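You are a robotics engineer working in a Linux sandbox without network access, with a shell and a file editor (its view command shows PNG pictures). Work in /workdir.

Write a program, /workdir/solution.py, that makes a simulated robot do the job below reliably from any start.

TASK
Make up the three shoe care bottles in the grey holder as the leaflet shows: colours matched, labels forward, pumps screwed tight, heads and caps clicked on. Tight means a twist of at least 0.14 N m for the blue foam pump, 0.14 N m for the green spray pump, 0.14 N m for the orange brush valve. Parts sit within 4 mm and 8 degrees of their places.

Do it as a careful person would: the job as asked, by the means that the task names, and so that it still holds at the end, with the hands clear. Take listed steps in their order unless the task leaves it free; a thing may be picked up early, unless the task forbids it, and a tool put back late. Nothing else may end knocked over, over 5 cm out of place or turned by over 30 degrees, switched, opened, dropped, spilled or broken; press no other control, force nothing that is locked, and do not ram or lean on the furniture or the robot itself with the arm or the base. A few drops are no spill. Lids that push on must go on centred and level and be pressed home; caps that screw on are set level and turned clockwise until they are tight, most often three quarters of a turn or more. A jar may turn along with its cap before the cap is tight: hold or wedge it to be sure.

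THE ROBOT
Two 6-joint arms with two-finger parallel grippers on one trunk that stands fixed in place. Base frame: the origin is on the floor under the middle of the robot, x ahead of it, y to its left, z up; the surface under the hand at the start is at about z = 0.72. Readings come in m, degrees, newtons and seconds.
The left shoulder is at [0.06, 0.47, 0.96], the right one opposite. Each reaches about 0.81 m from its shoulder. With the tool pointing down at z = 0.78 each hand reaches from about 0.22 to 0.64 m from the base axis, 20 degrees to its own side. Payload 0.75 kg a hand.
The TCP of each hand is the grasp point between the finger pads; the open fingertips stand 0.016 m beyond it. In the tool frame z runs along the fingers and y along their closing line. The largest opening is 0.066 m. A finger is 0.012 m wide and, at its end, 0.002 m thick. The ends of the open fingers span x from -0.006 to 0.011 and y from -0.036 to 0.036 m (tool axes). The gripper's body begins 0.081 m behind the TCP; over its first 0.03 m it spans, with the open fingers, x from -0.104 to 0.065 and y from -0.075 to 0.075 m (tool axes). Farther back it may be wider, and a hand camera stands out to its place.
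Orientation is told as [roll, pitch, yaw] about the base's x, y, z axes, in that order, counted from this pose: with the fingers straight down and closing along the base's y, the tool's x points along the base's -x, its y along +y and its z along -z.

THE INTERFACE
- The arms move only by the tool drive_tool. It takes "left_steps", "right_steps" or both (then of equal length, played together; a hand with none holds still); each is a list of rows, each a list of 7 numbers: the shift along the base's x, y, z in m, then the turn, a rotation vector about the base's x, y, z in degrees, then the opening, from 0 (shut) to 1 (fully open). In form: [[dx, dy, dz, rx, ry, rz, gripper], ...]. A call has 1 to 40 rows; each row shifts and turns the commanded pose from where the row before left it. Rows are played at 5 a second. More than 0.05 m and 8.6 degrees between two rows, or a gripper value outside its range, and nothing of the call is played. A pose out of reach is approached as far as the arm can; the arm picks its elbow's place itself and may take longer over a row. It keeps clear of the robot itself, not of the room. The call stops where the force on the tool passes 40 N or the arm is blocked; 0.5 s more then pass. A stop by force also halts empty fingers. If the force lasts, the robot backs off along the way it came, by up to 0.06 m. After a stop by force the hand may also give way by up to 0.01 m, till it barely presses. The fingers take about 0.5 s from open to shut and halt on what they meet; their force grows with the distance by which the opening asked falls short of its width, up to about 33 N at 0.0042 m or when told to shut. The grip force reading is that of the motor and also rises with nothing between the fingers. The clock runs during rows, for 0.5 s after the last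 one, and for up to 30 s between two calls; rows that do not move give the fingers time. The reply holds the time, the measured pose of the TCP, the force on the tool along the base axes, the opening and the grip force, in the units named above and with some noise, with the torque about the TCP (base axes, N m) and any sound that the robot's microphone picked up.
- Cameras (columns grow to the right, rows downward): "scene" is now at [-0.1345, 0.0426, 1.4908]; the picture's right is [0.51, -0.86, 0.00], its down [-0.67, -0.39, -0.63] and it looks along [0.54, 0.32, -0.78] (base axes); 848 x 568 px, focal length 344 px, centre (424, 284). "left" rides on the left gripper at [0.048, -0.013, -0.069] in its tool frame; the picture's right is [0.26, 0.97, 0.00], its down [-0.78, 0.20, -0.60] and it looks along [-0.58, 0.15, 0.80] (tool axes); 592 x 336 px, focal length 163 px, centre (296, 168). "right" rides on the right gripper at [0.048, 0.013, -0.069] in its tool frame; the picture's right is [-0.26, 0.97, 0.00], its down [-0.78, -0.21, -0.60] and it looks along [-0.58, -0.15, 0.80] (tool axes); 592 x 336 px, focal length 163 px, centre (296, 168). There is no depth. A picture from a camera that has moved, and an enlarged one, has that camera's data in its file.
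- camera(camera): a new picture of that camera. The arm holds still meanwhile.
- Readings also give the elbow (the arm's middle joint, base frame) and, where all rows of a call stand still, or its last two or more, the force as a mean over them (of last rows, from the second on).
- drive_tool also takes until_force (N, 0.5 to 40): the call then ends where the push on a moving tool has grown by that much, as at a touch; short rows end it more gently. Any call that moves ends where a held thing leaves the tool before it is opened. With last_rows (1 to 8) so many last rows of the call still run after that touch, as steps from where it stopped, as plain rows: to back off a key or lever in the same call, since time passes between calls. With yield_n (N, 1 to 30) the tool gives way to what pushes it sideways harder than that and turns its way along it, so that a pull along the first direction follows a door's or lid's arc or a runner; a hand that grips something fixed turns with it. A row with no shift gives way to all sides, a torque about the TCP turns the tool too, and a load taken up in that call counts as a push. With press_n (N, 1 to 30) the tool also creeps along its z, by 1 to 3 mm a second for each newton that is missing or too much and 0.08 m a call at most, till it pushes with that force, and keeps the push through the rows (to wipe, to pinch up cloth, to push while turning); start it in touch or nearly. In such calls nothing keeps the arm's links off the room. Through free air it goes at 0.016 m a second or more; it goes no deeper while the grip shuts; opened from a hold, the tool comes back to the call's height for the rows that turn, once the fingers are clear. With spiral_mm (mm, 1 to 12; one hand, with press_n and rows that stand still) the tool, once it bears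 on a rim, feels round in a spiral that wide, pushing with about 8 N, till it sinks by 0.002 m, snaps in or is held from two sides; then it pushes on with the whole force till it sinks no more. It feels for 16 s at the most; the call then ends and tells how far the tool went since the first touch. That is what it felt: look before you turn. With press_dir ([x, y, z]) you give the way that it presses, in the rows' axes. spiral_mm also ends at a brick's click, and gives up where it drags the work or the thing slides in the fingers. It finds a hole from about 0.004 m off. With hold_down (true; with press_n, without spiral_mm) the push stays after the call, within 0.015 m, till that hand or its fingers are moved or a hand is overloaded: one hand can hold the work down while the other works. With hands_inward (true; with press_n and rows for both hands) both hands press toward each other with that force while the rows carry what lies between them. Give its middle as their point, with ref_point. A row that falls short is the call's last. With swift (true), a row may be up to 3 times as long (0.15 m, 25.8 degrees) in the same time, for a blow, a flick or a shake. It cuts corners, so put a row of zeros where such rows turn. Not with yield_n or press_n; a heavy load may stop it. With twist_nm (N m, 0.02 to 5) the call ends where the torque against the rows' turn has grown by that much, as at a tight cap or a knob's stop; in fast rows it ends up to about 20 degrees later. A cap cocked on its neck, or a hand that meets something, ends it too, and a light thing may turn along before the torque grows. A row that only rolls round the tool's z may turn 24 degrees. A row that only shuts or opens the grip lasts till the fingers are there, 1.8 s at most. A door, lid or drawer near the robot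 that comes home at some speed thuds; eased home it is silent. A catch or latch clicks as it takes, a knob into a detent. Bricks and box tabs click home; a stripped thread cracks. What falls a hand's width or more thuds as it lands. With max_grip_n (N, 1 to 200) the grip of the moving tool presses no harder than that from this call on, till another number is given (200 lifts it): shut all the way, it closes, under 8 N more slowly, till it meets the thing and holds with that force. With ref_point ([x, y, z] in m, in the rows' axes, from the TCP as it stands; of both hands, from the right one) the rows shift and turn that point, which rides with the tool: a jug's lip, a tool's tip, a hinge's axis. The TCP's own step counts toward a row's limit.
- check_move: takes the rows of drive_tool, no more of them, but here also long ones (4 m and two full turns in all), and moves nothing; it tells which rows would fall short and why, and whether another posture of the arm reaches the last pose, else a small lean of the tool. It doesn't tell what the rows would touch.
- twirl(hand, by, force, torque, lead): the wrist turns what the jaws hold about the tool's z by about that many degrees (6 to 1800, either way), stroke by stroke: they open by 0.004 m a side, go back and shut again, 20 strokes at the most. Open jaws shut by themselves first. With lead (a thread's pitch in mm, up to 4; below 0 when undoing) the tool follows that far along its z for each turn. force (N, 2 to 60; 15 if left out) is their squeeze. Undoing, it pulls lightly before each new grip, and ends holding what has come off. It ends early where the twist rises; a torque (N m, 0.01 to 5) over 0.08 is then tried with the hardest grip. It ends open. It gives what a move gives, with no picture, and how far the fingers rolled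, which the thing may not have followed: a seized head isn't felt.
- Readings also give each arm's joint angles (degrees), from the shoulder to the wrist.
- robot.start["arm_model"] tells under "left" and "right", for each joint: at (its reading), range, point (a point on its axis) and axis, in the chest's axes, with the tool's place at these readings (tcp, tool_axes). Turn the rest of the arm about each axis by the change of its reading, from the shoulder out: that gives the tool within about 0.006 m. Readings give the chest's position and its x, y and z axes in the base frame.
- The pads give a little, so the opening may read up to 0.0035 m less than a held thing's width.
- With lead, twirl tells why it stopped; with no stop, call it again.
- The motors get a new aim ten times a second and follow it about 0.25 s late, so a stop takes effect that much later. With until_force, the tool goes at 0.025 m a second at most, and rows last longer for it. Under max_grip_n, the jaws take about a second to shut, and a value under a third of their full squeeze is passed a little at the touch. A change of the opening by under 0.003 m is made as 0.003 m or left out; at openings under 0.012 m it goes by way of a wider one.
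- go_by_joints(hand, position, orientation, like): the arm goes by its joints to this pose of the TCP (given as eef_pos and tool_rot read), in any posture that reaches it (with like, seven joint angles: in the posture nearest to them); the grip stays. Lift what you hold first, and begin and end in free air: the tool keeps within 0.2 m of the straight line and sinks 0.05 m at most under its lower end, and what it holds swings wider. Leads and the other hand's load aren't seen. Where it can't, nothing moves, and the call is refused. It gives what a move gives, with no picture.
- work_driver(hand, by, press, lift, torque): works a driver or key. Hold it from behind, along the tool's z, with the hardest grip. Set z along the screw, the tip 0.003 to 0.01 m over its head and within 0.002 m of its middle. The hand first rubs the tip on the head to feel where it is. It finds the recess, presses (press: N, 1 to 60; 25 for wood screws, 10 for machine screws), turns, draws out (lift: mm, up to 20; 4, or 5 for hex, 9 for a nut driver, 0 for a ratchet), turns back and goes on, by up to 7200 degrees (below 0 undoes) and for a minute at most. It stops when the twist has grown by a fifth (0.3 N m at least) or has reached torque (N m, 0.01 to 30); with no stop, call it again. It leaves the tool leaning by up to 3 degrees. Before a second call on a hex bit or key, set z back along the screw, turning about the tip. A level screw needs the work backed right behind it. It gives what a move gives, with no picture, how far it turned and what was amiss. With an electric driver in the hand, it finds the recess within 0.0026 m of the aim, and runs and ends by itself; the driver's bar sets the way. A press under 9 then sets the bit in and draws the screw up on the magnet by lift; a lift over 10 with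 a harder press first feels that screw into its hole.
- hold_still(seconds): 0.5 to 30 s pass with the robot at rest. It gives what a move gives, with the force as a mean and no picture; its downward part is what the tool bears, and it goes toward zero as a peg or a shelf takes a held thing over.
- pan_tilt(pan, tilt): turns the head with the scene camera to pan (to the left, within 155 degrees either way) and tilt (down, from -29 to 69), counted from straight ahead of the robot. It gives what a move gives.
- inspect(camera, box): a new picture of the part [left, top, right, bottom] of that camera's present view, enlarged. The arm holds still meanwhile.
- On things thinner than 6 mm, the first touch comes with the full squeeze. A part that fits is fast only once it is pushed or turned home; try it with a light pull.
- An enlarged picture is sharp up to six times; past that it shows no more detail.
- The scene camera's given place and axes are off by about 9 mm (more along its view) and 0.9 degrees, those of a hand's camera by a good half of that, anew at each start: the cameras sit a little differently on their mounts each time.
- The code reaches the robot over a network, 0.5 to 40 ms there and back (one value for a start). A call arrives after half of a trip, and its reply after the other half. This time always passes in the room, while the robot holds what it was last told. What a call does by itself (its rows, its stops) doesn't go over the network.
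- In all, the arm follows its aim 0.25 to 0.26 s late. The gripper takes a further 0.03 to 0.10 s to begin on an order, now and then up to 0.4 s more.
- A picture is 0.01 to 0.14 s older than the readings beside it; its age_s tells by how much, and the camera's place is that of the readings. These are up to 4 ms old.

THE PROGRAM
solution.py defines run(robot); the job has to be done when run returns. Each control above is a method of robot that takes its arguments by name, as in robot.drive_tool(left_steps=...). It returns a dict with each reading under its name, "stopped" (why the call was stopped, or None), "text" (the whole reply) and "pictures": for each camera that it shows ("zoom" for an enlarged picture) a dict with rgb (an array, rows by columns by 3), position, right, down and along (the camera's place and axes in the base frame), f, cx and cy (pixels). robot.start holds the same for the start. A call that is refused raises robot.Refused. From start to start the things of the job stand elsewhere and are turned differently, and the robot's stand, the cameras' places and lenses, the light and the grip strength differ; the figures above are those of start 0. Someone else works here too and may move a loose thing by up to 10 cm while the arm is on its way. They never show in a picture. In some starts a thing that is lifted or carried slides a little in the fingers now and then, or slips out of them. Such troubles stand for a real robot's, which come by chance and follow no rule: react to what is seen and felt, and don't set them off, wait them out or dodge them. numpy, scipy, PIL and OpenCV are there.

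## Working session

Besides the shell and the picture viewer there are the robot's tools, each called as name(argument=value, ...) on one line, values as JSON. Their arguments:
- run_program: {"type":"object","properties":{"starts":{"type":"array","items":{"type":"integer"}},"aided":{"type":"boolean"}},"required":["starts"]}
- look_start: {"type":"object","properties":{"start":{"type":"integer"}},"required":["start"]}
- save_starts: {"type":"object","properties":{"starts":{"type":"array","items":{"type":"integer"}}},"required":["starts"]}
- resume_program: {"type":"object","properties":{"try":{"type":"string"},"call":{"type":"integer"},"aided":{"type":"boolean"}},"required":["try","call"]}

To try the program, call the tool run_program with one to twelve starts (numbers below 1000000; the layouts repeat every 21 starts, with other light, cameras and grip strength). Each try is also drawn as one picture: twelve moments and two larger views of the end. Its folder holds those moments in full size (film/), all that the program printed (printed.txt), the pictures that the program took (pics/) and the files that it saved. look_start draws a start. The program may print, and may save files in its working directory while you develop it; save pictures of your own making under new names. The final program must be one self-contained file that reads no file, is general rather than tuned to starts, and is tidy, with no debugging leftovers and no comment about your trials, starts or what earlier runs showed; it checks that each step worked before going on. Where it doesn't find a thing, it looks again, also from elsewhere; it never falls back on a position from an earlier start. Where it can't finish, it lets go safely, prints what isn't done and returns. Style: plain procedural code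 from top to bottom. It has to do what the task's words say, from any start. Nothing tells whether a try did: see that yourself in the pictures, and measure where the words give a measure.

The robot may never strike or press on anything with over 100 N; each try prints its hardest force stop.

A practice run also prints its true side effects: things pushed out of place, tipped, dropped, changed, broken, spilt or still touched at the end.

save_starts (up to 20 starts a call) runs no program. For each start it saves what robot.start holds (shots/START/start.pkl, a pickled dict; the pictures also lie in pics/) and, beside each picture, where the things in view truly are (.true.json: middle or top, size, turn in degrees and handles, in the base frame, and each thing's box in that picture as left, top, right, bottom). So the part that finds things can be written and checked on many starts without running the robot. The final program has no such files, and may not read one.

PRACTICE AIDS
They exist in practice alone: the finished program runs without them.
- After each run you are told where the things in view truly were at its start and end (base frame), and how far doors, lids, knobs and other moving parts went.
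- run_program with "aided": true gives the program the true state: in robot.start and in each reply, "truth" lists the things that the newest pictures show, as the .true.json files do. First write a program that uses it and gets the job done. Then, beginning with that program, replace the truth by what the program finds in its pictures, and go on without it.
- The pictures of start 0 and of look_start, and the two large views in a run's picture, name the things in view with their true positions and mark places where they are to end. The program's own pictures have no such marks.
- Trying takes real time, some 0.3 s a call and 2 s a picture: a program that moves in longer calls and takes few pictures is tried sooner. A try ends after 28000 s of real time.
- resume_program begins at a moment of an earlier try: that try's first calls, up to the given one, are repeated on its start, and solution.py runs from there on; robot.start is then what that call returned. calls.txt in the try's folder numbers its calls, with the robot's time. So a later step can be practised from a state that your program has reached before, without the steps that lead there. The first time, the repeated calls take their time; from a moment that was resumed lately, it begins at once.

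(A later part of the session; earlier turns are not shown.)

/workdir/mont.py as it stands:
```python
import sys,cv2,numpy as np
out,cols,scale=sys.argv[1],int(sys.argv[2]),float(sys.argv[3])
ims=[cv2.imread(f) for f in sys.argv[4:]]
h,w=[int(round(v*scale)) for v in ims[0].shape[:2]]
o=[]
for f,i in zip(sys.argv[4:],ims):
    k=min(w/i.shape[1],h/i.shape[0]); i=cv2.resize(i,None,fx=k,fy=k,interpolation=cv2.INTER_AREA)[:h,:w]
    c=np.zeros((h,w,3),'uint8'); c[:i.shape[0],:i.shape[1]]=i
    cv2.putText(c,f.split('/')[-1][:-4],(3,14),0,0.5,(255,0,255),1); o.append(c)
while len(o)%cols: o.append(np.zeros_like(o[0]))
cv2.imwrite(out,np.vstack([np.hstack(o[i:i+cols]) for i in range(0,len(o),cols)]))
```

```bash
cd /workdir; cat src/h_handle.py
```

```text
# ---------------------------------------------------------------- watching

def watch_places(cell, worker, part, points, tools):
    """Joint angles at which the idle hand's camera sees the points from the side, clear of the working hand at these poses."""
    arm, count, draw = other_arm(cell, worker), 8000, cell.random.uniform
    bearing, dip, distance = draw(-np.pi, np.pi, count), draw(5 * DEG, 55 * DEG, count), draw(0.2, 0.55, count)
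    axes = about(2, bearing) @ about(1, np.pi / 2 + dip)
    askew = about(2, draw(-np.pi, np.pi, count)) @ about(0, draw(-0.45, 0.3, count)) @ about(1, draw(-0.3, 0.3, count))
    cameras = frame(points.mean(0) - axes[..., 2] * distance[:, None], axes @ askew)
    posts = cameras @ inverse(true_mount(arm))
    q = joints_to_reach(arm, posts)
    own = heading(points.mean(0) - (worker.tool @ true_mount(worker))[:3, 3])
    worth = (0.25 + np.abs(np.sin(bearing - own))) * np.cos(dip) / (0.25 + distance) * (1 - 0.06 * np.abs(q - arm.q).max(1))
    usable = np.flatnonzero((posture_room(arm, q) > 6 * DEG) & (posts[:, 2, 3] > 0.84) & (posts[:, 2, 2] < 0.1))
    order = usable[np.argsort(-worth[usable])][:300]
    hand = hand_shape(worker.side, FULL_OPENING, 30)
    keep_off = obstacles(cell) + limb_bodies(worker) + [Record(pose=tool, solids=hand) for tool in [worker.tool, *tools]]
    screens = obstacles(cell, part, parent_of(cell, part)) + [hand_body(worker)] + limb_bodies(worker)
    options = []
    for k in order[hand_clearance(arm, posts[order], FULL_OPENING, keep_off, 0.8) > 0.9 * FAR][::3][:50]:
        lens = Record(**{**vars(arm.lens), "pose": cameras[k], "screens": [finger_body(posts[k], FULL_OPENING)]})
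        options.append((worth[k] * clear_sight(lens, points, screens).mean() ** 2, k))
    log("watch", len(usable), *[np.array([w, int(bearing[k] / DEG), int(dip[k] / DEG), distance[k]]) for w, k in sorted(options)[::-1][:2]], "own", int(own / DEG))  #DBG
    return [q[k] for _, k in sorted(options)[::-1][:6]]


def post_watcher(cell, worker, part, points, tool):
    """Brings the idle hand to where it can watch the points while the other works its way to a pose and back."""
    arm = other_arm(cell, worker)
    for goal in watch_places(cell, worker, part, points, [tool, tool @ frame((0, 0, -BACK_OFF))]):
        if plan_path(cell, arm, goal, FULL_OPENING, persist=False) is not None:
            travel(cell, arm, goal, FULL_OPENING, alone=False)
            refine(cell, [take_view(cell, arm)])
            return


def look_at(cell, part, worker, points=None):
    """Fits a part anew, seen from the working hand and from each other camera that has it in sight.

    Given points, the working hand's view too is enlarged, round them and the part. Returns whether
    the part shows where it is now thought to be.
    """
    shell = carry(part.pose, hull_points(part)[::3])
    framed = shell if points is None else np.vstack([points, shell])
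    framed = framed.mean(0) + 1.25 * (framed - framed.mean(0))
    views = [take_view(cell, worker, None if points is None else framed)]
    for arm in (other_arm(cell, worker), None):
        near = arm is None or np.linalg.norm(arm.tool[:3, 3] - core(part)) < 0.6
        if near and clear_sight(lens_now(cell, arm), shell, obstacles(cell, part)).mean() > 0.25:
            views.append(take_view(cell, arm, framed))
    fits = refine(cell, views, [part])
    if not fits and part is worker.load and part.kind in KINDS[:2] and len(views) > 1 and refit(cell, part, views) > 0.5:
        worker.in_hand = inverse(worker.tool) @ part.pose
        fits = refine(cell, views, [part])
    return fits and (part.share > 0.45 or part.expected < 20)


def look_closer(cell, part):
    """Brings a hand over a part to look at it."""
    points = carry(part.pose, hull_points(part)[::9])
    arm, goal = viewpoint(cell, points, UP)
    travel(cell, arm, goal, FULL_OPENING)
    if not look_at(cell, part, arm, points):
        part.pose = None


def check_bench(cell):
    """Makes sure that the last views showed the parts on the table where they were."""
    for part in cell.parts:
        if flat_on_table(part) and part.expected > 60 and part.share < 0.15 and part.troubles < 2:
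            part.pose, part.troubles = None, part.troubles + 1
            raise Trouble(f"the {part.name} is not where it was")


# ---------------------------------------------------------------- taking and putting down

def tool_for(arm, pose, like=None):
    """The tool pose that gives the load this pose; a round load is turned to keep the tool like another pose."""
    turns = np.arange(0, 360, 360 if arm.load.kind == "bottle" else 0.25) * DEG
    tools = pose @ frame(axes=about(2, turns)) @ inverse(arm.in_hand)
    return tools[np.einsum("nij,ij->n", tools[:, :3, :3], (arm.tool if like is None else like)[:3, :3]).argmax()]


def way_room(cell, arm, part, tools, opening):
    """How far the hand keeps from everything but the part at these poses; below 0 if it cannot reach them."""
    if posture_room(arm, joints_to_reach(arm, tools)).min() < 0:
        return -1.0
    return hand_clearance(arm, tools, opening, obstacles(cell, part), TABLE_Z - 3 * MM, 0.15).min()


def best_opening(cell, arm, part, tools, width):
    """The opening that shares the room best between a part and what stands round it."""
    openings = np.minimum(width + np.arange(4, 21, 1.5) * MM, FULL_OPENING)
    rooms = np.array([(way_room(cell, arm, part, tools, opening),
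                       1.5 * hand_clearance(arm, tools, opening, [part], 0, 0).min() - 1 * MM) for opening in openings])
    return openings[np.exp(-rooms.clip(-0.02) / (2 * MM)).sum(1).argmin()]


def check_approach(cell, plan, tools_at, opening, room):
    """Looks at the part that the hand is coming for, and makes sure that the plan still holds."""
    part = plan.part
    if not look_at(cell, part, plan.arm):
        part.pose = None
        raise Trouble(f"the {part.name} is not where it was")
    check_bench(cell)
    now = way_room(cell, plan.arm, part, tools_at(np.arange(4) * 0.015), opening)
    log("room", round(room / MM, 1), round(now / MM, 1), "opening", round(opening / MM, 1))  #DBG
    if now < min(room - (1 + part.troubles) * MM, 1.5 * MM):
        raise Trouble(f"there is less room round the {part.name} than it seemed")


def grasp(cell, plan):
    """Closes the fingers on a part as planned."""
    arm, part = plan.arm, plan.part

    def tools_at(back):
        return part.pose @ plan.hold @ frame(np.multiply.outer(back, plan.way))

    part.failed.append(tools_at(0))
    opening = best_opening(cell, arm, part, tools_at(np.arange(4) * 0.015), plan.width)
    room = way_room(cell, arm, part, tools_at(np.arange(4) * 0.015), opening)
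    travel(cell, arm, joints_to_reach(arm, tools_at(BACK_OFF)), opening)
    if not flat_on_table(part):
        post_watcher(cell, arm, part, carry(part.pose, hull_points(part)[::5]), tools_at(0))
    check_approach(cell, plan, tools_at, opening, room)
    way_back = tools_at(BACK_OFF)
    near = (22 * MM - carry(inverse(plan.hold), part.skin)[:, 2].min()).clip(0.015, 0.05)
    try:
        move_straight(cell, arm, tools_at(near))
        check_approach(cell, plan, tools_at, opening, room)
        settle(cell, arm, tools_at(near), PAD, 1.2 * MM, 0.35, 4)
        part.handled = True
        stopped = move_straight(cell, arm, tools_at(0), 0.007, free=False, until_force=22)
        short = np.linalg.norm(carry(arm.tool, PAD) - carry(tools_at(0), PAD))
        if stopped or short > 7 * MM or not settle(cell, arm, tools_at(0), PAD, min(1 + 0.4 * part.troubles, 2) * MM):
            raise Trouble(f"the fingers met something at the {part.name}")
        log("at grip", tw(twist_between(tools_at(0), arm.tool)))  #DBG
        set_opening(cell, arm, 0, max_grip_n=200)
        if not plan.width - (7 if part.kind == "cap" else 5) * MM < arm.width < plan.width + 2.5 * MM:
            set_opening(cell, arm, opening)
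            raise Trouble(f"the fingers missed the {part.name}")
    except Trouble:
        move_straight(cell, arm, way_back, free=False)
        raise
    arm.load, arm.in_hand, arm.grip_width = part, gripped(part, inverse(arm.tool) @ part.pose), arm.width


def take(cell, plan):
    """Takes a part as planned and lifts it free. One that stays behind, or a bottle that slides, is let go where it was."""
    arm, part = plan.arm, plan.part
    grasp(cell, plan)
    down, held = arm.tool, arm.in_hand
    lift = max(lift_for(part, obstacles(cell, part)), 0.04) * UP if plan.lift is None else plan.lift
    stopped = move_straight(cell, arm, shifted(down, lift), free=False)
    seen = look_at(cell, part, arm)
    if part.kind in KINDS[:2] and not (seen and part.share > (0.75 if part.kind == "bottle" else 0.45)):
        post_watcher(cell, arm, part, carry(part.pose, hull_points(part)[::5]), down)
        seen = look_at(cell, part, arm)
    log("in hand", tw(twist_between(inverse(plan.hold), arm.in_hand)), part.share, part.expected)  #DBG
    compare(cell, "lifted", [part])  #DBG
    slide = (down @ (held - arm.in_hand))[2, 3] if part.kind == "bottle" else 0
    if stopped or slide > 8 * MM or (not seen and (part.kind == "bottle" or arm.grip_width < THIN)):
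        move_straight(cell, arm, shifted(down, max(slide, 2 * MM) * UP), 0.007, free=False)
        let_go(cell, arm)
        raise Trouble(f"the {part.name} did not come up with the hand")
    part.failed.pop()


def checked_tool(cell, arm, pose, like=None):
    """The tool pose that gives the load this pose, if the hand has room there and on its way back."""
    tool = tool_for(arm, pose, like)
    if way_room(cell, arm, arm.load, tool @ frame(np.outer((0, 0.03, BACK_OFF), -UP)), arm.width) < -1.5 * MM:
        raise Trouble(f"the {arm.load.name} cannot be set there as it is held")
    return tool


def hover(cell, arm, pose, height, like, points):
    """Carries the load to a height above a pose, with the other hand watching it and the points there."""
    part = arm.load
    travel(cell, arm, joints_to_reach(arm, shifted(checked_tool(cell, arm, pose, like), height * UP)))
    post_watcher(cell, arm, part, points, tool_for(arm, pose))
    look_at(cell, part, arm, points)
    compare(cell, "hover", [part])  #DBG


def let_go(cell, arm):
    """Lets the arm's push go, opens the fingers and draws the hand back."""
    part = arm.load
    push_down(cell, arm, arm.q, 0)
    opening = best_opening(cell, arm, part, arm.tool @ frame(np.outer(np.arange(4) * 0.015, -UP)), arm.width + 1.5 * MM)
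    arm.load = None
    set_opening(cell, arm, opening)
    move_straight(cell, arm, arm.tool @ frame((0, 0, -BACK_OFF)), free=False)


def push_down(cell, arm, q, force):
    """Aims the joints beyond the angles q by as much as makes the load bear straight down with a force."""
    chain = links(arm, q)
    torques = joint_loads(chain, carry(chain.tool, arm.in_hand[:3, 3]), -force * UP)
    middle, band = dead_band(arm, q)
    aim = middle + torques / STIFFNESS + band * np.clip(torques / 0.3, -1, 1)
    return play(cell, arm, np.array([(arm.aim + aim) / 2, aim, aim, aim]))


def put_down(cell, plan):
    """Sets the load down on the table."""
    arm, part = plan.arm, plan.arm.load
    hover(cell, arm, plan.pose, 0.03, plan.tool, carry(plan.pose, hull_points(part)[::5]))
    check_bench(cell)
    move_straight(cell, arm, shifted(checked_tool(cell, arm, plan.pose), 10 * MM * UP))
    look_at(cell, part, arm, carry(plan.pose, hull_points(part)[::5]))
    move_straight(cell, arm, shifted(checked_tool(cell, arm, plan.pose), -2.5 * MM * UP), 0.005, free=False)
    log("put down", tw(twist_between(plan.pose, part.pose))[:3], round(angle_between(plan.pose[:3, 2], part.pose[:3, 2]) / DEG, 1))  #DBG
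    let_go(cell, arm)
    part.pose = at_rest(part, part.pose)
    if not look_at(cell, part, arm):
        part.pose = None
    compare(cell, "put", [part])  #DBG


def put_down_here(cell, arm):
    """Lowers the load straight down till it stands on something, and lets go."""
    drop = carry(arm.load.pose, arm.load.skin)[:, 2].min() - TABLE_Z
    move_straight(cell, arm, shifted(arm.tool, -(drop + 2 * MM) * UP), free=False, until_force=12)
    let_go(cell, arm)
    cell.upset = True


# ---------------------------------------------------------------- fitting parts
# The stages on each kind's way to its seat, in mm above it: the height at which it is lined up, how
# closely, the place on its axis that counts, the height to which it is lowered, and the one that it must pass.
STAGES = dict(bottle=[(37, 0.7, 0, 26, 29.5), (26, None, 0, -3, 2)], pump=[(84, 2.5, -64, 68, 73), (16, 0.9, 0, 2, 8.5)],
              head=[(15, 0.7, 0, 3, 10.6)], cap=[(36, 1.8, 0, 13, 17), (11.5, 0.8, 0, -1, 6.5)])
SEATED_BELOW = dict(bottle=3.5 * MM, pump=9.5 * MM, head=11 * MM, cap=7 * MM)
MOUTH = dict(bottle=(21, 33, 46), pump=(18, -3, 21), head=(18, -28, 22), cap=(18, -8, 42))
PITCH = 3 * MM
COLLAR = GRIP_PLACES["pump"][0][1] * MM


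def mouth_of(cell, part):
    """Points round the place where a part meets its seat."""
    half, low, high = MOUTH[part.kind]
    return carry(seat_of(cell, part), corners((0, 0, (low + high) / 2), (half, half, (high - low) / 2)) * MM)


def off_seat(cell, part, end=0.0):
    """How far a place on a part's axis is beside and above its place on the seat, and how far the part leans."""
    local = inverse(seat_of(cell, part)) @ part.pose
    miss = carry(local, end * UP) - end * UP
    return Record(beside=np.hypot(*miss[:2]), above=miss[2], lean=angle_between(local[:3, 2], UP), turn=heading(local[:3, 0]))


def judge(cell, part):
    """Notes from where a part is whether it rests on its seat, and whether it is fitted there."""
    off = off_seat(cell, part)
    forward = part.kind != "bottle" or (part.oriented and abs(off.turn) < 6 * DEG)
    leeway = 2.5 if part.fastened and part.kind != "bottle" else 1
    part.seated = forward and max(off.beside / (3 * MM), off.lean / (6 * DEG)) < leeway and abs(off.above) < SEATED_BELOW[part.kind]
    part.fastened = part.seated and (part.fastened or part.kind == "bottle")
    part.fitted = part.fastened and off.above < (2.5 if part.kind == "pump" else 3.5) * MM
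    part.proud = max(off.above, 0) * (part.kind == "head")


def line_up(cell, arm, above, within, end):
    """Brings the load to a height above its seat, with a place on its axis plumb over it. Returns whether it could."""
    part = arm.load
    for attempt in range(6):
        goal = tool_for(arm, seat_of(cell, part, above))
        if way_room(cell, arm, part, np.array([goal, tool_for(arm, seat_of(cell, part))]), arm.width) < -1 * MM:
            return False
        miss = twist_between(arm.tool, goal)
        if np.linalg.norm(miss[:3]) > 4 * MM or np.linalg.norm(miss[3:]) > 2 * DEG:
            move_straight(cell, arm, goal, 0.007)
        settle(cell, arm, goal, carry(arm.in_hand, end * UP), 0.7 * within, 0.3)
        seen, off = look_at(cell, part, arm, mouth_of(cell, part)), off_seat(cell, part, end)
        log("line up", round(off.beside / MM, 2), round(off.above / MM, 1), round(off.lean / DEG, 2), seen)  #DBG
        if seen and off.beside < within * (1 + 0.15 * attempt) and off.lean < (1.8 + 0.2 * attempt) * DEG:
            return True
    return False


def lower_into_seat(cell, arm):
    """Takes the load through its stages. Returns whether it went all the way.

    A head or a cap that has gone down counts as there even unseen, since lifting it would lift the bottle.
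    """
    part = arm.load
    for above, within, end, down_to, past in STAGES[part.kind]:
        if within and not line_up(cell, arm, above * MM, within * MM, end * MM):
            return False
        compare(cell, "lined", [part])  #DBG
        move_straight(cell, arm, tool_for(arm, seat_of(cell, part, down_to * MM)), 0.004, free=False)
        seen, off = look_at(cell, part, arm, mouth_of(cell, part)), off_seat(cell, part)
        log("lowered", down_to, round(off.beside / MM, 2), round(off.above / MM, 1), round(off.lean / DEG, 2), seen)  #DBG
        if not (seen or part.kind in KINDS[2:]) or off.above > past * MM or off.lean > 7 * DEG:
            return False
    return True


def press_home(cell, arm):
    """Pushes a head or a cap down, harder and harder till it is heard to snap on, and then once more."""
    part = arm.load

    def push(force):
        level = seat_of(cell, part, np.clip(off_seat(cell, part).above, 0, SEATED_BELOW[part.kind]))
        push_down(cell, arm, joints_to_reach(arm, tool_for(arm, level)), force)
        log("press", force, round(off_seat(cell, part).beside / MM, 2), round(off_seat(cell, part).above / MM, 1), cell.snapped)  #DBG

    for force in range(4, 19, 2):
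        push(force)
        if cell.snapped:
            push(min(force + 3, 10))
            return True
    return False


def plan_stroke(cell, pump):
    """The arm, and its holds on the collar 4 degrees apart, for the best clockwise stroke."""
    bodies, best = obstacles(cell, pump, parent_of(cell, pump)), Record(merit=0)
    headings = -np.arange(0, 720, 4) * DEG
    for arm, lean in itertools.product(cell.arms, np.array([0, 10, -10, 15, -15, 20, -20, 25, -25, 30, -30, 35, 40, 50]) * DEG):
        holds = tool_pose(11 * MM * UP, headings, lean) @ frame(-PAD)
        tools = frame(pump.pose[:3, 3]) @ holds
        q = joints_to_reach(arm, np.stack([tools, tools @ frame((0, 0, -BACK_OFF))]))
        good = (posture_room(arm, q).min(0) > 4 * DEG) & np.r_[True, np.abs(np.diff(q[0], axis=0)).max(1) < 9 * DEG]
        if good.sum() * 4 > best.merit:
            good[good] = hand_clearance(arm, tools[good], COLLAR + 10 * MM, bodies) > 4 * MM
        run = max(np.split(np.arange(len(good)), np.flatnonzero(~good)), key=len)[1:]
        run = run[max(len(run) - 46, 0) // 2:][:46]
        merit = 4 * len(run) * np.cos(lean) ** 4
        if merit > best.merit:
            best = Record(merit=merit, arm=arm, holds=holds[run])
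    if best.merit < 15:
        raise Trouble(f"there is no room to turn the {pump.name}")
    return best


def wring(cell, arm, pump, path):
    """Turns on step by step, and tells whether the collar resists with well over the twist that is asked."""
    twists = []
    for q in path:
        play(cell, arm, np.tile(led_aims(arm, q[None])[0], (3, 1)))
        twists.append((arm.torque + np.cross(arm.tool[:3, 3] - core(pump), arm.force))[2])
        if np.sum(np.array(twists) > 0.24) > 1:
            break
    log("wring", np.array(twists))  #DBG
    return np.sum(np.array(twists) > 0.19) > 1


def screw_tight(cell, pump):
    """Turns a pump that rests on its bottle, stroke by stroke, till it is down and tight."""
    stroke = plan_stroke(cell, pump)
    arm, resisted, turned = stroke.arm, False, 0.0
    log("STROKE", arm.name, len(stroke.holds) * 4, round(stroke.merit))  #DBG
    start = frame(pump.pose[:3, 3]) @ stroke.holds[0] @ frame((0, 0, -BACK_OFF))
    travel(cell, arm, joints_to_reach(arm, start), COLLAR + 10 * MM)
    look_at(cell, pump, arm)
    rest = np.clip(off_seat(cell, pump).above, 0, 2 * PITCH)
    move_straight(cell, arm, frame(seat_of(cell, pump, rest)[:3, 3]) @ stroke.holds[0], free=False)
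    for _ in range(30):
        pump.pose = seat_of(cell, pump, max(rest - PITCH * turned / 360, 0))
        tools = frame(pump.pose[:3, 3]) @ stroke.holds
        settle(cell, arm, tools[0], PAD, 1.1 * MM, 0.5)
        set_opening(cell, arm, 0, max_grip_n=28)
        gripping = abs(arm.width - COLLAR) < 4 * MM
        path = joints_to_reach(arm, shifted(tools, np.outer(np.linspace(0, -1.2 * MM, len(tools)), UP)))
        doubt = gripping and (resisted or turned > 800)
        tight = doubt and wring(cell, arm, pump, path[1:7])
        if gripping and not tight:
            aims = led_aims(arm, path[min(7 if doubt else 1, len(path) - 1):])[0]
            resisted = play(cell, arm, np.vstack([aims, aims[-1], aims[-1]]), twist_nm=0.2) is not None
        reached = np.abs(path - arm.q).sum(1).argmin()
        turned += 4 * reached
        log("stroke", 4 * reached, turned, resisted, tight, round(arm.width / MM, 1))  #DBG
        set_opening(cell, arm, COLLAR + 10 * MM)
        if tight or not gripping or turned > 1500:
            break
        follow(cell, arm, joints_to_reach(arm, np.vstack([tools[reached::-2], tools[:1]])))
    move_straight(cell, arm, arm.tool @ frame((0, 0, -BACK_OFF)), free=False)
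    seen = look_at(cell, pump, arm, mouth_of(cell, pump))
    log("screwed", seen, round(off_seat(cell, pump).above / MM, 1))  #DBG
    compare(cell, "screwed", [pump])  #DBG
    pump.fastened = tight
    if seen:
        judge(cell, pump)
    if not pump.fitted:
        raise Trouble(f"the {pump.name} did not screw down tight")


def leave_on_seat(cell, arm):
    """Lets go of a part that is on its seat, and looks whether it sits."""
    part = arm.load
    above = np.clip(off_seat(cell, part).above, 0, SEATED_BELOW[part.kind])
    let_go(cell, arm)
    part.pose = seat_of(cell, part, above)
    seen = look_at(cell, part, arm, mouth_of(cell, part))
    off = off_seat(cell, part); log("SEATED", part.name, seen, round(part.share, 2), round(off.beside / MM, 2), round(off.above / MM, 1), round(off.lean / DEG, 2))  #DBG
    compare(cell, "placed", [part])  #DBG
    if seen:
        judge(cell, part)
    if not seen or not (part.seated if part.kind == "pump" else part.fitted):
        raise Trouble(f"the {part.name} does not sit right")


def fit_part(cell, plan):
    """Puts the load on its seat, and presses it on if it snaps."""
    arm, part = plan.arm, plan.part
    part.failed.append(plan.tool)
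    hover(cell, arm, seat_of(cell, part), RISE[part.kind], plan.tool, mouth_of(cell, part))
    checkpoint(cell, "hover " + part.name)  #DBG
    cell.snapped = False
    for attempt in itertools.count():
        if lower_into_seat(cell, arm):
            break
        move_straight(cell, arm, shifted(arm.tool, max(RISE[part.kind] - off_seat(cell, part).above, 0.005) * UP), free=False)
        if not look_at(cell, part, arm, mouth_of(cell, part)) or attempt == 5:
            raise Trouble(f"the {part.name} would not go home")
    part.fastened = part.kind in KINDS[2:] and press_home(cell, arm)
    leave_on_seat(cell, arm)


def press_again(cell, part):
    """Presses on a head or a cap that rests on its seat. One that takes the hardest push in silence is on already."""
    plan = plan_press(cell, part)
    grasp(cell, plan)
    cell.snapped = False
    press_home(cell, plan.arm)
    part.fastened = True
    leave_on_seat(cell, plan.arm)
```

```bash
cd /workdir; cat src/i_job.py
```

```text
# ---------------------------------------------------------------- the job

def set_aside(cell, arm):
    """Puts what a hand still holds down at a free spot, or else where it is."""
    for attempt in range(3):
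        try:
            plan = plan_set_down(cell, arm.load, arm, arm.in_hand, arm.width + 1.5 * MM)
            return put_down(cell, plan if np.isfinite(plan.cost) and attempt < 2 else plan_any_spot(cell, arm))
        except Trouble as trouble:
            log("TROUBLE in set_aside", trouble)  #DBG
            if arm.load is None:
                raise
            print(f"Setback: {trouble}.")
    put_down_here(cell, arm)


def retire_both(cell):
    """Takes both arms out of the way, the higher hand first unless the other is in its way.

    Fingers that have shut again on a part that slipped let go of it first.
    """
    for arm in cell.arms:
        if arm.opening == 0 and arm.width > 1 * MM:
            set_opening(cell, arm, min(arm.width + 12 * MM, FULL_OPENING))
            move_straight(cell, arm, arm.tool @ frame((0, 0, -BACK_OFF)), free=False)
    first, second = sorted(cell.arms, key=lambda arm: -arm.tool[2, 3])
    if plan_path(cell, first, rest_joints(first), first.opening, persist=False) is None:
        first, second = second, first
    retire(cell, first)
    retire(cell, second)


def front_label_shows(cell, bottle, views):
    """False if the views show the front of a bottle in the holder to be bare."""
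    seen, white = sum(label_evidence(bottle, view, obstacles(cell, bottle)) for view in views)[0]
    log("front label", bottle.name, seen, white)  #DBG
    return seen < 8 or white > 0.3 * seen


def take_stock(cell):
    """Frees the hands and looks the bench over; finds anew whatever is not where it was."""
    for arm in cell.arms:
        if arm.load is not None:
            set_aside(cell, arm)
    retire_both(cell)
    for part in cell.parts:
        part.pose = seat_of(cell, part, part.proud) if part.fitted else part.pose
    views = bench_views(cell)
    if not refine(cell, views):
        raise Trouble("the bench could not be made out")
    for part in cell.parts:
        if part.pose is None or (part.expected > 20 and part.share < 0.3) or (not part.fitted and sunken(cell, part)):
            print(f"Looking for the {part.name}.")
            part.pose, part.fitted, part.oriented = None, False, False
        elif part.kind == "bottle" and part.fitted and not front_label_shows(cell, part, views):
            part.fitted = part.oriented = False
    search_for(cell, cell.parts, views)
    read_labels(cell, views)
    for part in cell.parts:
        if part.kind in KINDS[2:] and not (part.oriented or part.fitted):
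            read_ends(cell, part, views)
        if not part.fitted:
            judge(cell, part)
    compare(cell, "stock")  #DBG


def make_move(cell):
    """Fastens the part that rests on its seat, or else moves the next part."""
    resting = next((part for part in cell.parts if part.seated and not part.fitted), None)
    part, plan = (resting, None) if resting else next_move(cell)
    try:
        if resting:
            (screw_tight if part.kind == "pump" else press_again)(cell, part)
        elif plan:
            log("PLAN", part.name, plan.arm.name, "cost %.1f" % plan.cost, "final" if plan.final else "relay", "pinch" * (plan.lift is not None), "w", plan.width / MM, "lean", round(np.arccos(-(part.pose @ plan.hold)[2, 2]) / DEG), round(np.arccos(-plan.tool[2, 2]) / DEG), "t", cell.reply["time"])  #DBG
            take(cell, plan)
            (fit_part if plan.final else put_down)(cell, plan)
        else:
            look_closer(cell, part)
            raise Trouble("there is no way to take the " + part.name)
    except Trouble:
        part.troubles += 1
        part.oriented &= part.kind == "bottle"
        raise


def work(cell):
    """Surveys the bench and makes move after move, taking stock in between, till all is done or nothing helps."""
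    setbacks = 0
    for _ in range(70):
        try:
            if not cell.surveyed:
                survey(cell)
            take_stock(cell)
            checkpoint(cell, "stock")  #DBG
            if all(part.fitted for part in cell.parts):
                return
            make_move(cell)
            setbacks = 0
        except Exception as trouble:
            print(f"Setback: {trouble}.")
            log("TROUBLE", trouble, "" if isinstance(trouble, Trouble) else "CRASH " + traceback.format_exc())  #DBG
            setbacks += 1
            if setbacks > 7:
                return


def wind_up(cell):
    """Sets down what is still held, and takes the arms away."""
    for arm in cell.arms:
        if arm.load is not None:
            put_down_here(cell, arm)
    retire_both(cell)


def run(robot):
    cell = make_cell(robot)
    work(cell)
    try:
        wind_up(cell)
    except Exception as trouble:
        print(f"The arms could not be taken away: {trouble}.")
    undone = [part.name for part in cell.parts if not part.fitted]
    print("Not done: " + ", ".join(undone) + "." if undone else "All three bottles are made up.")
    log("END", undone, cell.reply["time"])  #DBG
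```

```bash
cd /workdir; sed -n 726,830p runs/032_start78/log.txt | cut -c1-230
```

```text
PLAN orange pump right cost 1.0 final  w 35.2 lean 40 50 t 902.0
  #465  910.9 r 28 [412.2 -446.9 793.1] w55.8 g 0.1 F [0 0.1 0.7] T [-0.03 -0.01 0.05]  
      err [0.14 0.26 -0.09 0.05 -0.1 -0.25] way [-1 1 -1 1 -1 1] [0.1 0.8 -1.4]
FIT 89 r[0.1 -0.1 -0.5 0.1 0 0.1] s[-0 -0 0 0 -0 0] R:16/16 oP:281/363 V r120/148 s177/231 oP[-0.5 0.1 0 -0 -0 -2]
room 13.8 13.8 opening 55.7
  #468  913.4 r  8 [409 -426.5 768.7] w55.8 g 0.0 F [0.3 0.5 0.1] T [-0.05 -0.03 0]  
      err [-0.04 -0.09 0.17 -0.02 -0.15 -0.17] way [1 1 1 1 -1 -1] [-0.6 -0.4 -0.1]
FIT 90 r[0.2 0.2 -0.1 0.1 0 0.1] s[-0 0 0 -0 0 -0] R:15/15 oP:295/388 V r140/173 s170/230
room 13.8 13.8 opening 55.7
    settled True 0 0.4
  #471  916.5 r  9 [411.5 -407.1 745.9] w55.8 g 0.0 F [1.2 -1.1 -0.3] T [0 0.01 -0.03] {'until_force': 22} 
      err [-0.18 -0.1 -0.2 0.09 0.03 -0.21] way [1 1 -1 1 -1 -1] [2.3 -1.2 1.2]
  #472  917.8 r  4 [409.9 -406.1 746.6] w55.8 g 0.0 F [0.3 -0.1 -0.6] T [-0.02 0.02 -0.01]  
      err [0.03 -0.37 0.04 -0.21 0 0.17] way [0 1 0 0 1 0] [0.6 -0.2 2]
  #473  919.2 r  4 [410.1 -406.3 746.1] w55.8 g 0.0 F [0.9 -0.5 0.4] T [0 0.05 0.01]  
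      err [-0.04 -0.3 0.19 0.3 -0.28 -0.31] way [0 1 0 1 0 0] [1 -0.5 1.2]
  #474  920.5 r  4 [409.7 -406.3 746.1] w55.8 g 0.2 F [-0.3 -0.3 -0.8] T [-0.02 0 -0.01]  
      err [0.01 -0.23 -0.04 -0.21 0.1 0.32] way [0 1 0 0 0 0] [0.5 -0.1 1.5]
    settled True 3 1.2
at grip [0.5 -0.4 1.4 0.3 -0 -0.2]
  #475  922.1 r  4 [409.5 -406.1 746.2] w33.9 g 33.1 F [-0.8 0.4 1] T [-0.03 -0.03 0] {'max_grip_n': 200} 
  #476  924.4 r  9 [411.6 -405.8 786.6] w33.9 g 32.6 F [0.9 0.4 -0.4] T [0.01 0.01 0.01]  
      err [0.04 0.22 -0.54 -0.14 0.31 0.41] way [1 -1 1 -1 1 1] [2.1 0.3 0.4]
FIT 91 r[0.5 -0.1 0.5 -0.1 0 0] s[-0 -0 -0 0 0 -0] oP:245/334 V r110/173 s135/161 oP[0.1 -0.2 -0.1 -2.4 -0 -0.3]
in hand [-1.4 0.1 1.5 -0.2 -2.8 0.2] 0.7335329341317365 334.0
  #479  934.5 r 50 [464.1 -96.9 936.5] w33.9 g 33.0 F [-2.2 -1.1 -0.7] T [-0.04 0.02 -0.01]  
  #480  937.1 r 50 [450.3 -13.3 923.3] w33.9 g 33.0 F [-0.4 0 0.1] T [-0.05 0.03 -0.02]  
      err [-0.05 0.03 0.16 0.15 -0.14 -0.3] way [1 1 -1 -1 -1 1] [-0.2 -0.5 -1.5]
watch 1697 [2.02 -61 23 0.25] [1.93 -72 33 0.25] own 8
  #481  942.5 l 22 [410.4 139.9 894.7] w65.9 g 0.0 F [0.7 -0.5 0.1] T [0.04 0 0.01]  
      err [0.06 0.06 -0.24 0.55 0.28 -0.23] way [-1 1 -1 -1 -1 1] [0.4 0.1 0.2]
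FIT 92 l[0.1 0.3 -0.2 0.1 0.1 0] r[0 0 0 0 0 0]  Ho:221/239 R:97/97 bB:27/27 gB:25/27 oB:42/46 bP:36/37 gP:41/44 bH:5/5 bC:25/25 gC:61/61 oC:50/50 V l630/658 oC[1.1 1 0 -0 -0 0]
FIT 93 r[-0.5 0.2 -0.4 -0 0.1 -0]  bB:5/5 gB:5/5 oB:85/85 bP:11/11 gP:70/73 oP:135/201 V r311/380
CHECKPOINT 483 hover orange pump
  #484  944.5 r  5 [450 -12.6 918.8] w33.9 g 32.8 F [-0.8 -0.5 -0.9] T [0.03 0.03 0]  
      err [0.03 0.04 -0.07 0.1 0.03 0.04] way [-1 1 1 -1 -1 1] [-0.3 0.4 -0.2]
    settled True 0 0.7
FIT 94 r[-0.2 0.1 0 -0 0 0]  Ho:0/1 bB:6/6 gB:6/6 oB:87/87 bP:12/12 gP:71/74 oP:135/201 V r317/387
line up 0.83 83.8 0.14 True
  #486  946.9 r  8 [449.8 -12.4 903.9] w33.9 g 32.8 F [-2.3 -1.4 -0.1] T [0 0.03 0.02]  
      err [0.06 0.01 -0.3 0.49 0.32 -0.36] way [-1 1 1 -1 -1 1] [-0.5 0.6 0.9]
FIT 95 r[-0.1 -0.1 0 -0 -0 -0]  Ho:3/8 bB:8/8 gB:8/8 oB:94/94 bP:11/11 gP:75/81 oP:129/188 V r328/398
lowered 68 0.89 68.9 0.05 True
  #488  950.1 r 12 [450 -11.5 851.5] w33.9 g 33.1 F [0.2 1.3 -0.5] T [0.04 0.01 0.05]  
      err [0.05 0.02 -0.17 0.26 -0.11 -0.11] way [-1 1 1 -1 -1 1] [-0.4 1.4 0.5]
  #489  951.5 r  4 [449.7 -11.9 851.1] w33.9 g 32.4 F [0.9 0.7 -1.4] T [0.05 -0.03 0.02]  
      err [0.02 0 0.03 0.09 -0.29 -0.05] way [0 0 0 0 1 0] [-0.6 1 -0.3]
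  #490  952.8 r  4 [449.9 -11.6 851.2] w33.9 g 33.1 F [1.6 1.9 -0.9] T [0.01 0.05 0.04]  
      err [0.11 -0.03 0.14 -0.43 -0.25 0.27] way [-1 0 0 0 0 0] [-0.8 1.1 0.1]
  #491  954.2 r  4 [450.4 -12.7 851.5] w33.9 g 32.6 F [0.8 1 -1.1] T [0.05 -0.01 0]  
      err [-0.03 -0.05 0.05 0.04 -0.15 -0.09] way [0 0 0 -1 1 0] [0.1 0.1 0.2]
    settled True 3 0.2
FIT 96 r[-0 -0.1 -0.3 -0 -0 0]  Ho:25/25 bB:5/5 gB:22/22 oB:36/36 bP:2/2 gP:22/22 oP:50/97 bH:31/35 V r193/244
line up 0.21 16.2 0.18 True
  #493  956.6 r  8 [450.3 -12.3 840.3] w33.9 g 33.7 F [0.3 0.6 1.2] T [0.03 0.02 -0.01]  
      err [0.05 -0.42 0.41 -0.87 -0.3 0.85] way [-1 1 1 -1 -1 1] [-0.1 0.6 3.3]
FIT 97 r[0.1 -0.5 -0.2 0 -0 0.1]  Ho:35/35 bB:5/5 gB:26/26 oB:34/34 bP:1/1 gP:11/11 oP:38/85 bH:33/37 V r183/234
lowered 2 0.72 5.3 0.49 False
  #495  960.2 r 13 [449.4 -12.7 921.8] w33.9 g 32.7 F [1.6 0 -2] T [0.03 0 0.02]  
      err [0.07 0.18 0.2 -0.01 -0.1 0.41] way [1 -1 -1 1 1 -1] [-1 -0 -3.1]
FIT 98 r[-0.1 -0.2 0.3 0 0 -0]  bB:5/5 gB:6/6 oB:29/86 bP:12/12 gP:67/72 oP:69/198 V r188/379
TROUBLE the orange pump would not go home 
  #497  969.5 l 22 [268.8 488.3 1032.6] w65.9 g 0.1 F [1.5 -0.5 2.4] T [-0.01 0.04 0.04]  
      err [-0.08 0.21 -0.52 0.26 -0.03 0.1] way [1 -1 1 1 1 -1] [2.3 0.9 1.9]
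  #498  979.0 r 40 [359.9 -357.8 775.2] w33.9 g 33.4 F [0.3 -0.4 -3] T [-0.02 -0.06 0.01]  
      err [0.09 -0.01 0.16 -0.11 -0.41 -0.01] way [-1 1 1 1 -1 -1] [-0.8 -0.5 -1.2]
watch 381 [1.05 -28 36 0.3] [0.95 -115 26 0.54] own 110
  #499  988.0 l 40 [218.8 -262.3 871.2] w65.9 g 0.1 F [1.7 -4.2 0.3] T [0.04 0 0.01]  
      err [-0.15 0.65 -0.92 -0.11 0.33 0.33] way [-1 1 -1 1 -1 -1] [-1.5 -1.7 -2]
FIT 99 l[-0 -0.1 -0.5 0 0.1 -0.1] r[0.1 -0.2 0.4 0 -0 -0]  R:31/31 oP:13/58 V l44/89
FIT 100 l[0.4 -0.2 0.2 -0 -0.1 0] r[0.9 0.5 0.4 0.1 -0 -0.1] s[-0 -0 0.1 -0 -0 -0] R:27/27 oP:203/498 V r111/202 l30/155 s89/168 oP[0.1 -0.2 1.2 -0.1 -0 -0.3]
  refit orange pump -233 0.26 [0 0 0 0 0 0] -105 0.40 [0.8 0.1 0.8 -0.5 -0 -2.1] -237 0.26 [-0.2 -1.4 -1.2 -14.1 -0.2 2.6] -368 0.14 [-1.7 -1.2 8.6 -54.4 -0.1 1]
  #504  992.2 r  6 [361 -358.2 756.4] w33.9 g 32.8 F [0.8 0.8 -1.3] T [-0.16 -0.02 -0.01]  
      err [-0.03 -0.06 -0.15 -0.59 -0.06 0.36] way [-1 1 -1 1 -1 -1] [0.2 -0.9 -0]
FIT 101 l[0 -0.3 -0.2 -0.1 0 -0.1] r[0 0.5 0.2 0 0 0]  oP:150/355 V r118/201 l32/154 oP[0 -0.1 1 -0.8 -0 0]
  refit orange pump -100 0.36 [0 0 0 0 0 0] -84 0.39 [0.4 -0.1 0.9 -1.2 -0 -0.8] -149 0.29 [-1.7 -4.8 5.8 29.2 -0 -0.4] -230 0.19 [0.2 10.6 -2.4 -61.3 -0.2 1.8]
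  #507  995.8 r  7 [361.7 -356.5 746.7] w33.9 g 33.1 F [0.6 1.1 4.7] T [0.1 -0.07 0]  
      err [-0.06 -0.39 0.17 0.48 0.32 -0.33] way [1 1 -1 1 -1 -1] [0.9 0.8 2.8]
put down [1.1 0.9 0.5] 0.5
  #508  997.1 r  4 [361.9 -356.5 746.7] w33.9 g 33.0 F [0.6 -1.1 2] T [0 0.05 0.03]  
  #509  998.7 r  4 [362.5 -356.4 746.6] w55.8 g 0.0 F [1.1 0.2 0.8] T [0.04 0.04 0]  
  #510 1001.5 r 11 [360.9 -400.6 793.8] w55.8 g 0.0 F [-0.2 -0.1 0.3] T [0.05 0.03 0.04]  
      err [0.03 -0.12 0.32 0.21 -0.09 -0.29] way [-1 -1 -1 -1 1 1] [-1.3 0.5 0]
FIT 102 l[-0.5 0.3 -1.2 0.2 0.3 -0] r[0.4 -0.2 -1.3 -0 -0 0]  oP:175/359 V r92/140 l83/219 oP[0.8 -0.2 0 -0 0 -1.7]
  #513 1010.4 l 56 [224.4 460.7 1109.7] w65.9 g 0.1 F [0.6 -0.5 1.2] T [0.05 -0.04 0.03]  
  #514 1014.2 l 56 [265.1 490.2 1030.1] w65.9 g 0.1 F [0.5 -0.9 0.8] T [0 0.06 0.01]  
      err [0.53 0.09 0.05 0.26 0.23 0.51] way [1 1 1 -1 -1 1] [-1.3 2.8 -0.6]
  #515 1022.8 r 42 [273.3 -517.4 1030.4] w55.8 g 0.1 F [-1.4 -0.3 -1.3] T [0.01 0.02 0.02]  
  #516 1023.7 r 42 [273.4 -517.9 1030.5] w55.8 g 0.0 F [1.1 -0.3 -0.5] T [0.03 -0.02 0.04]  
      err [-0.46 0.17 0.14 0.07 -0.1 -0.06] way [1 1 -1 -1 -1 -1] [-0.2 -1.5 -1.4]
FIT 103 s[0 -0 0.2 0 0 0] Ho:675/759 R:311/312 bB:45/47 gB:32/36 oB:0/138 bP:124/124 gP:66/66 bH:240/260 gH:70/70 oH:47/47 bC:89/89 gC:155/155 oC:93/93 V s94/95 s557/618 s239/244 s203/205 s605/779 s249/255 oC[-1 -0.9 -0 -0 -0 -0]
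front label blue bottle 37.0 24.0
front label green bottle 33.0 24.0
  guess orange bottle view 2 [363 -287 741] [0 -1 0] own 0.67 all 92/125
  guess orange bottle view 2 [361 -286 743] [0 -1 -0] own 0.67 all 92/124
  guess orange pump view 2 [352 -342 757] [-0.58 0.42 0.7] own 0.54 all 42/66
  guess orange pump view 2 [354 -340 754] [-0.39 -0.67 0.63] own 0.73 all 69/94
label orange bottle [[45, 39], [35, 0], [0, 0], [0, 0]]
CHECKPOINT 522 stock
PLAN orange bottle right cost 2.5 final  w 42.0 lean 30 60 t 1023.7
  #523 1037.8 r 23 [362 -341.2 805.4] w62.9 g 0.0 F [0.6 0.8 -0.7] T [-0.04 -0.04 -0.07]  
      err [-0.07 -0.01 0.22 0.16 -0.08 -0.24] way [1 1 1 1 -1 1] [-1 -0.5 -0.5]
FIT 104 r[0.5 0 -0.5 -0 -0 -0.1] s[-0 -0 -0 0 -0 -0] R:212/212 oB:125/129 oP:51/113 V r70/136 s318/318
room 6.7 6.7 opening 62.5
  #526 1040.1 r  7 [362.8 -330.2 785.7] w62.9 g 0.0 F [-1.3 -0.1 0.2] T [-0.01 -0.02 -0.05]  
```

```bash
cd /workdir; python3 mont.py /tmp/a.png 2 0.6 runs/032_start78/fit096.jpg runs/032_start78/fit097.jpg runs/032_start78/fit098.jpg runs/032_start78/fit100.jpg 2>&1 | tail -2; python3 -c "
from PIL import Image
print(Image.open('/tmp/a.png').size)"
```

```text
(1420, 404)
```

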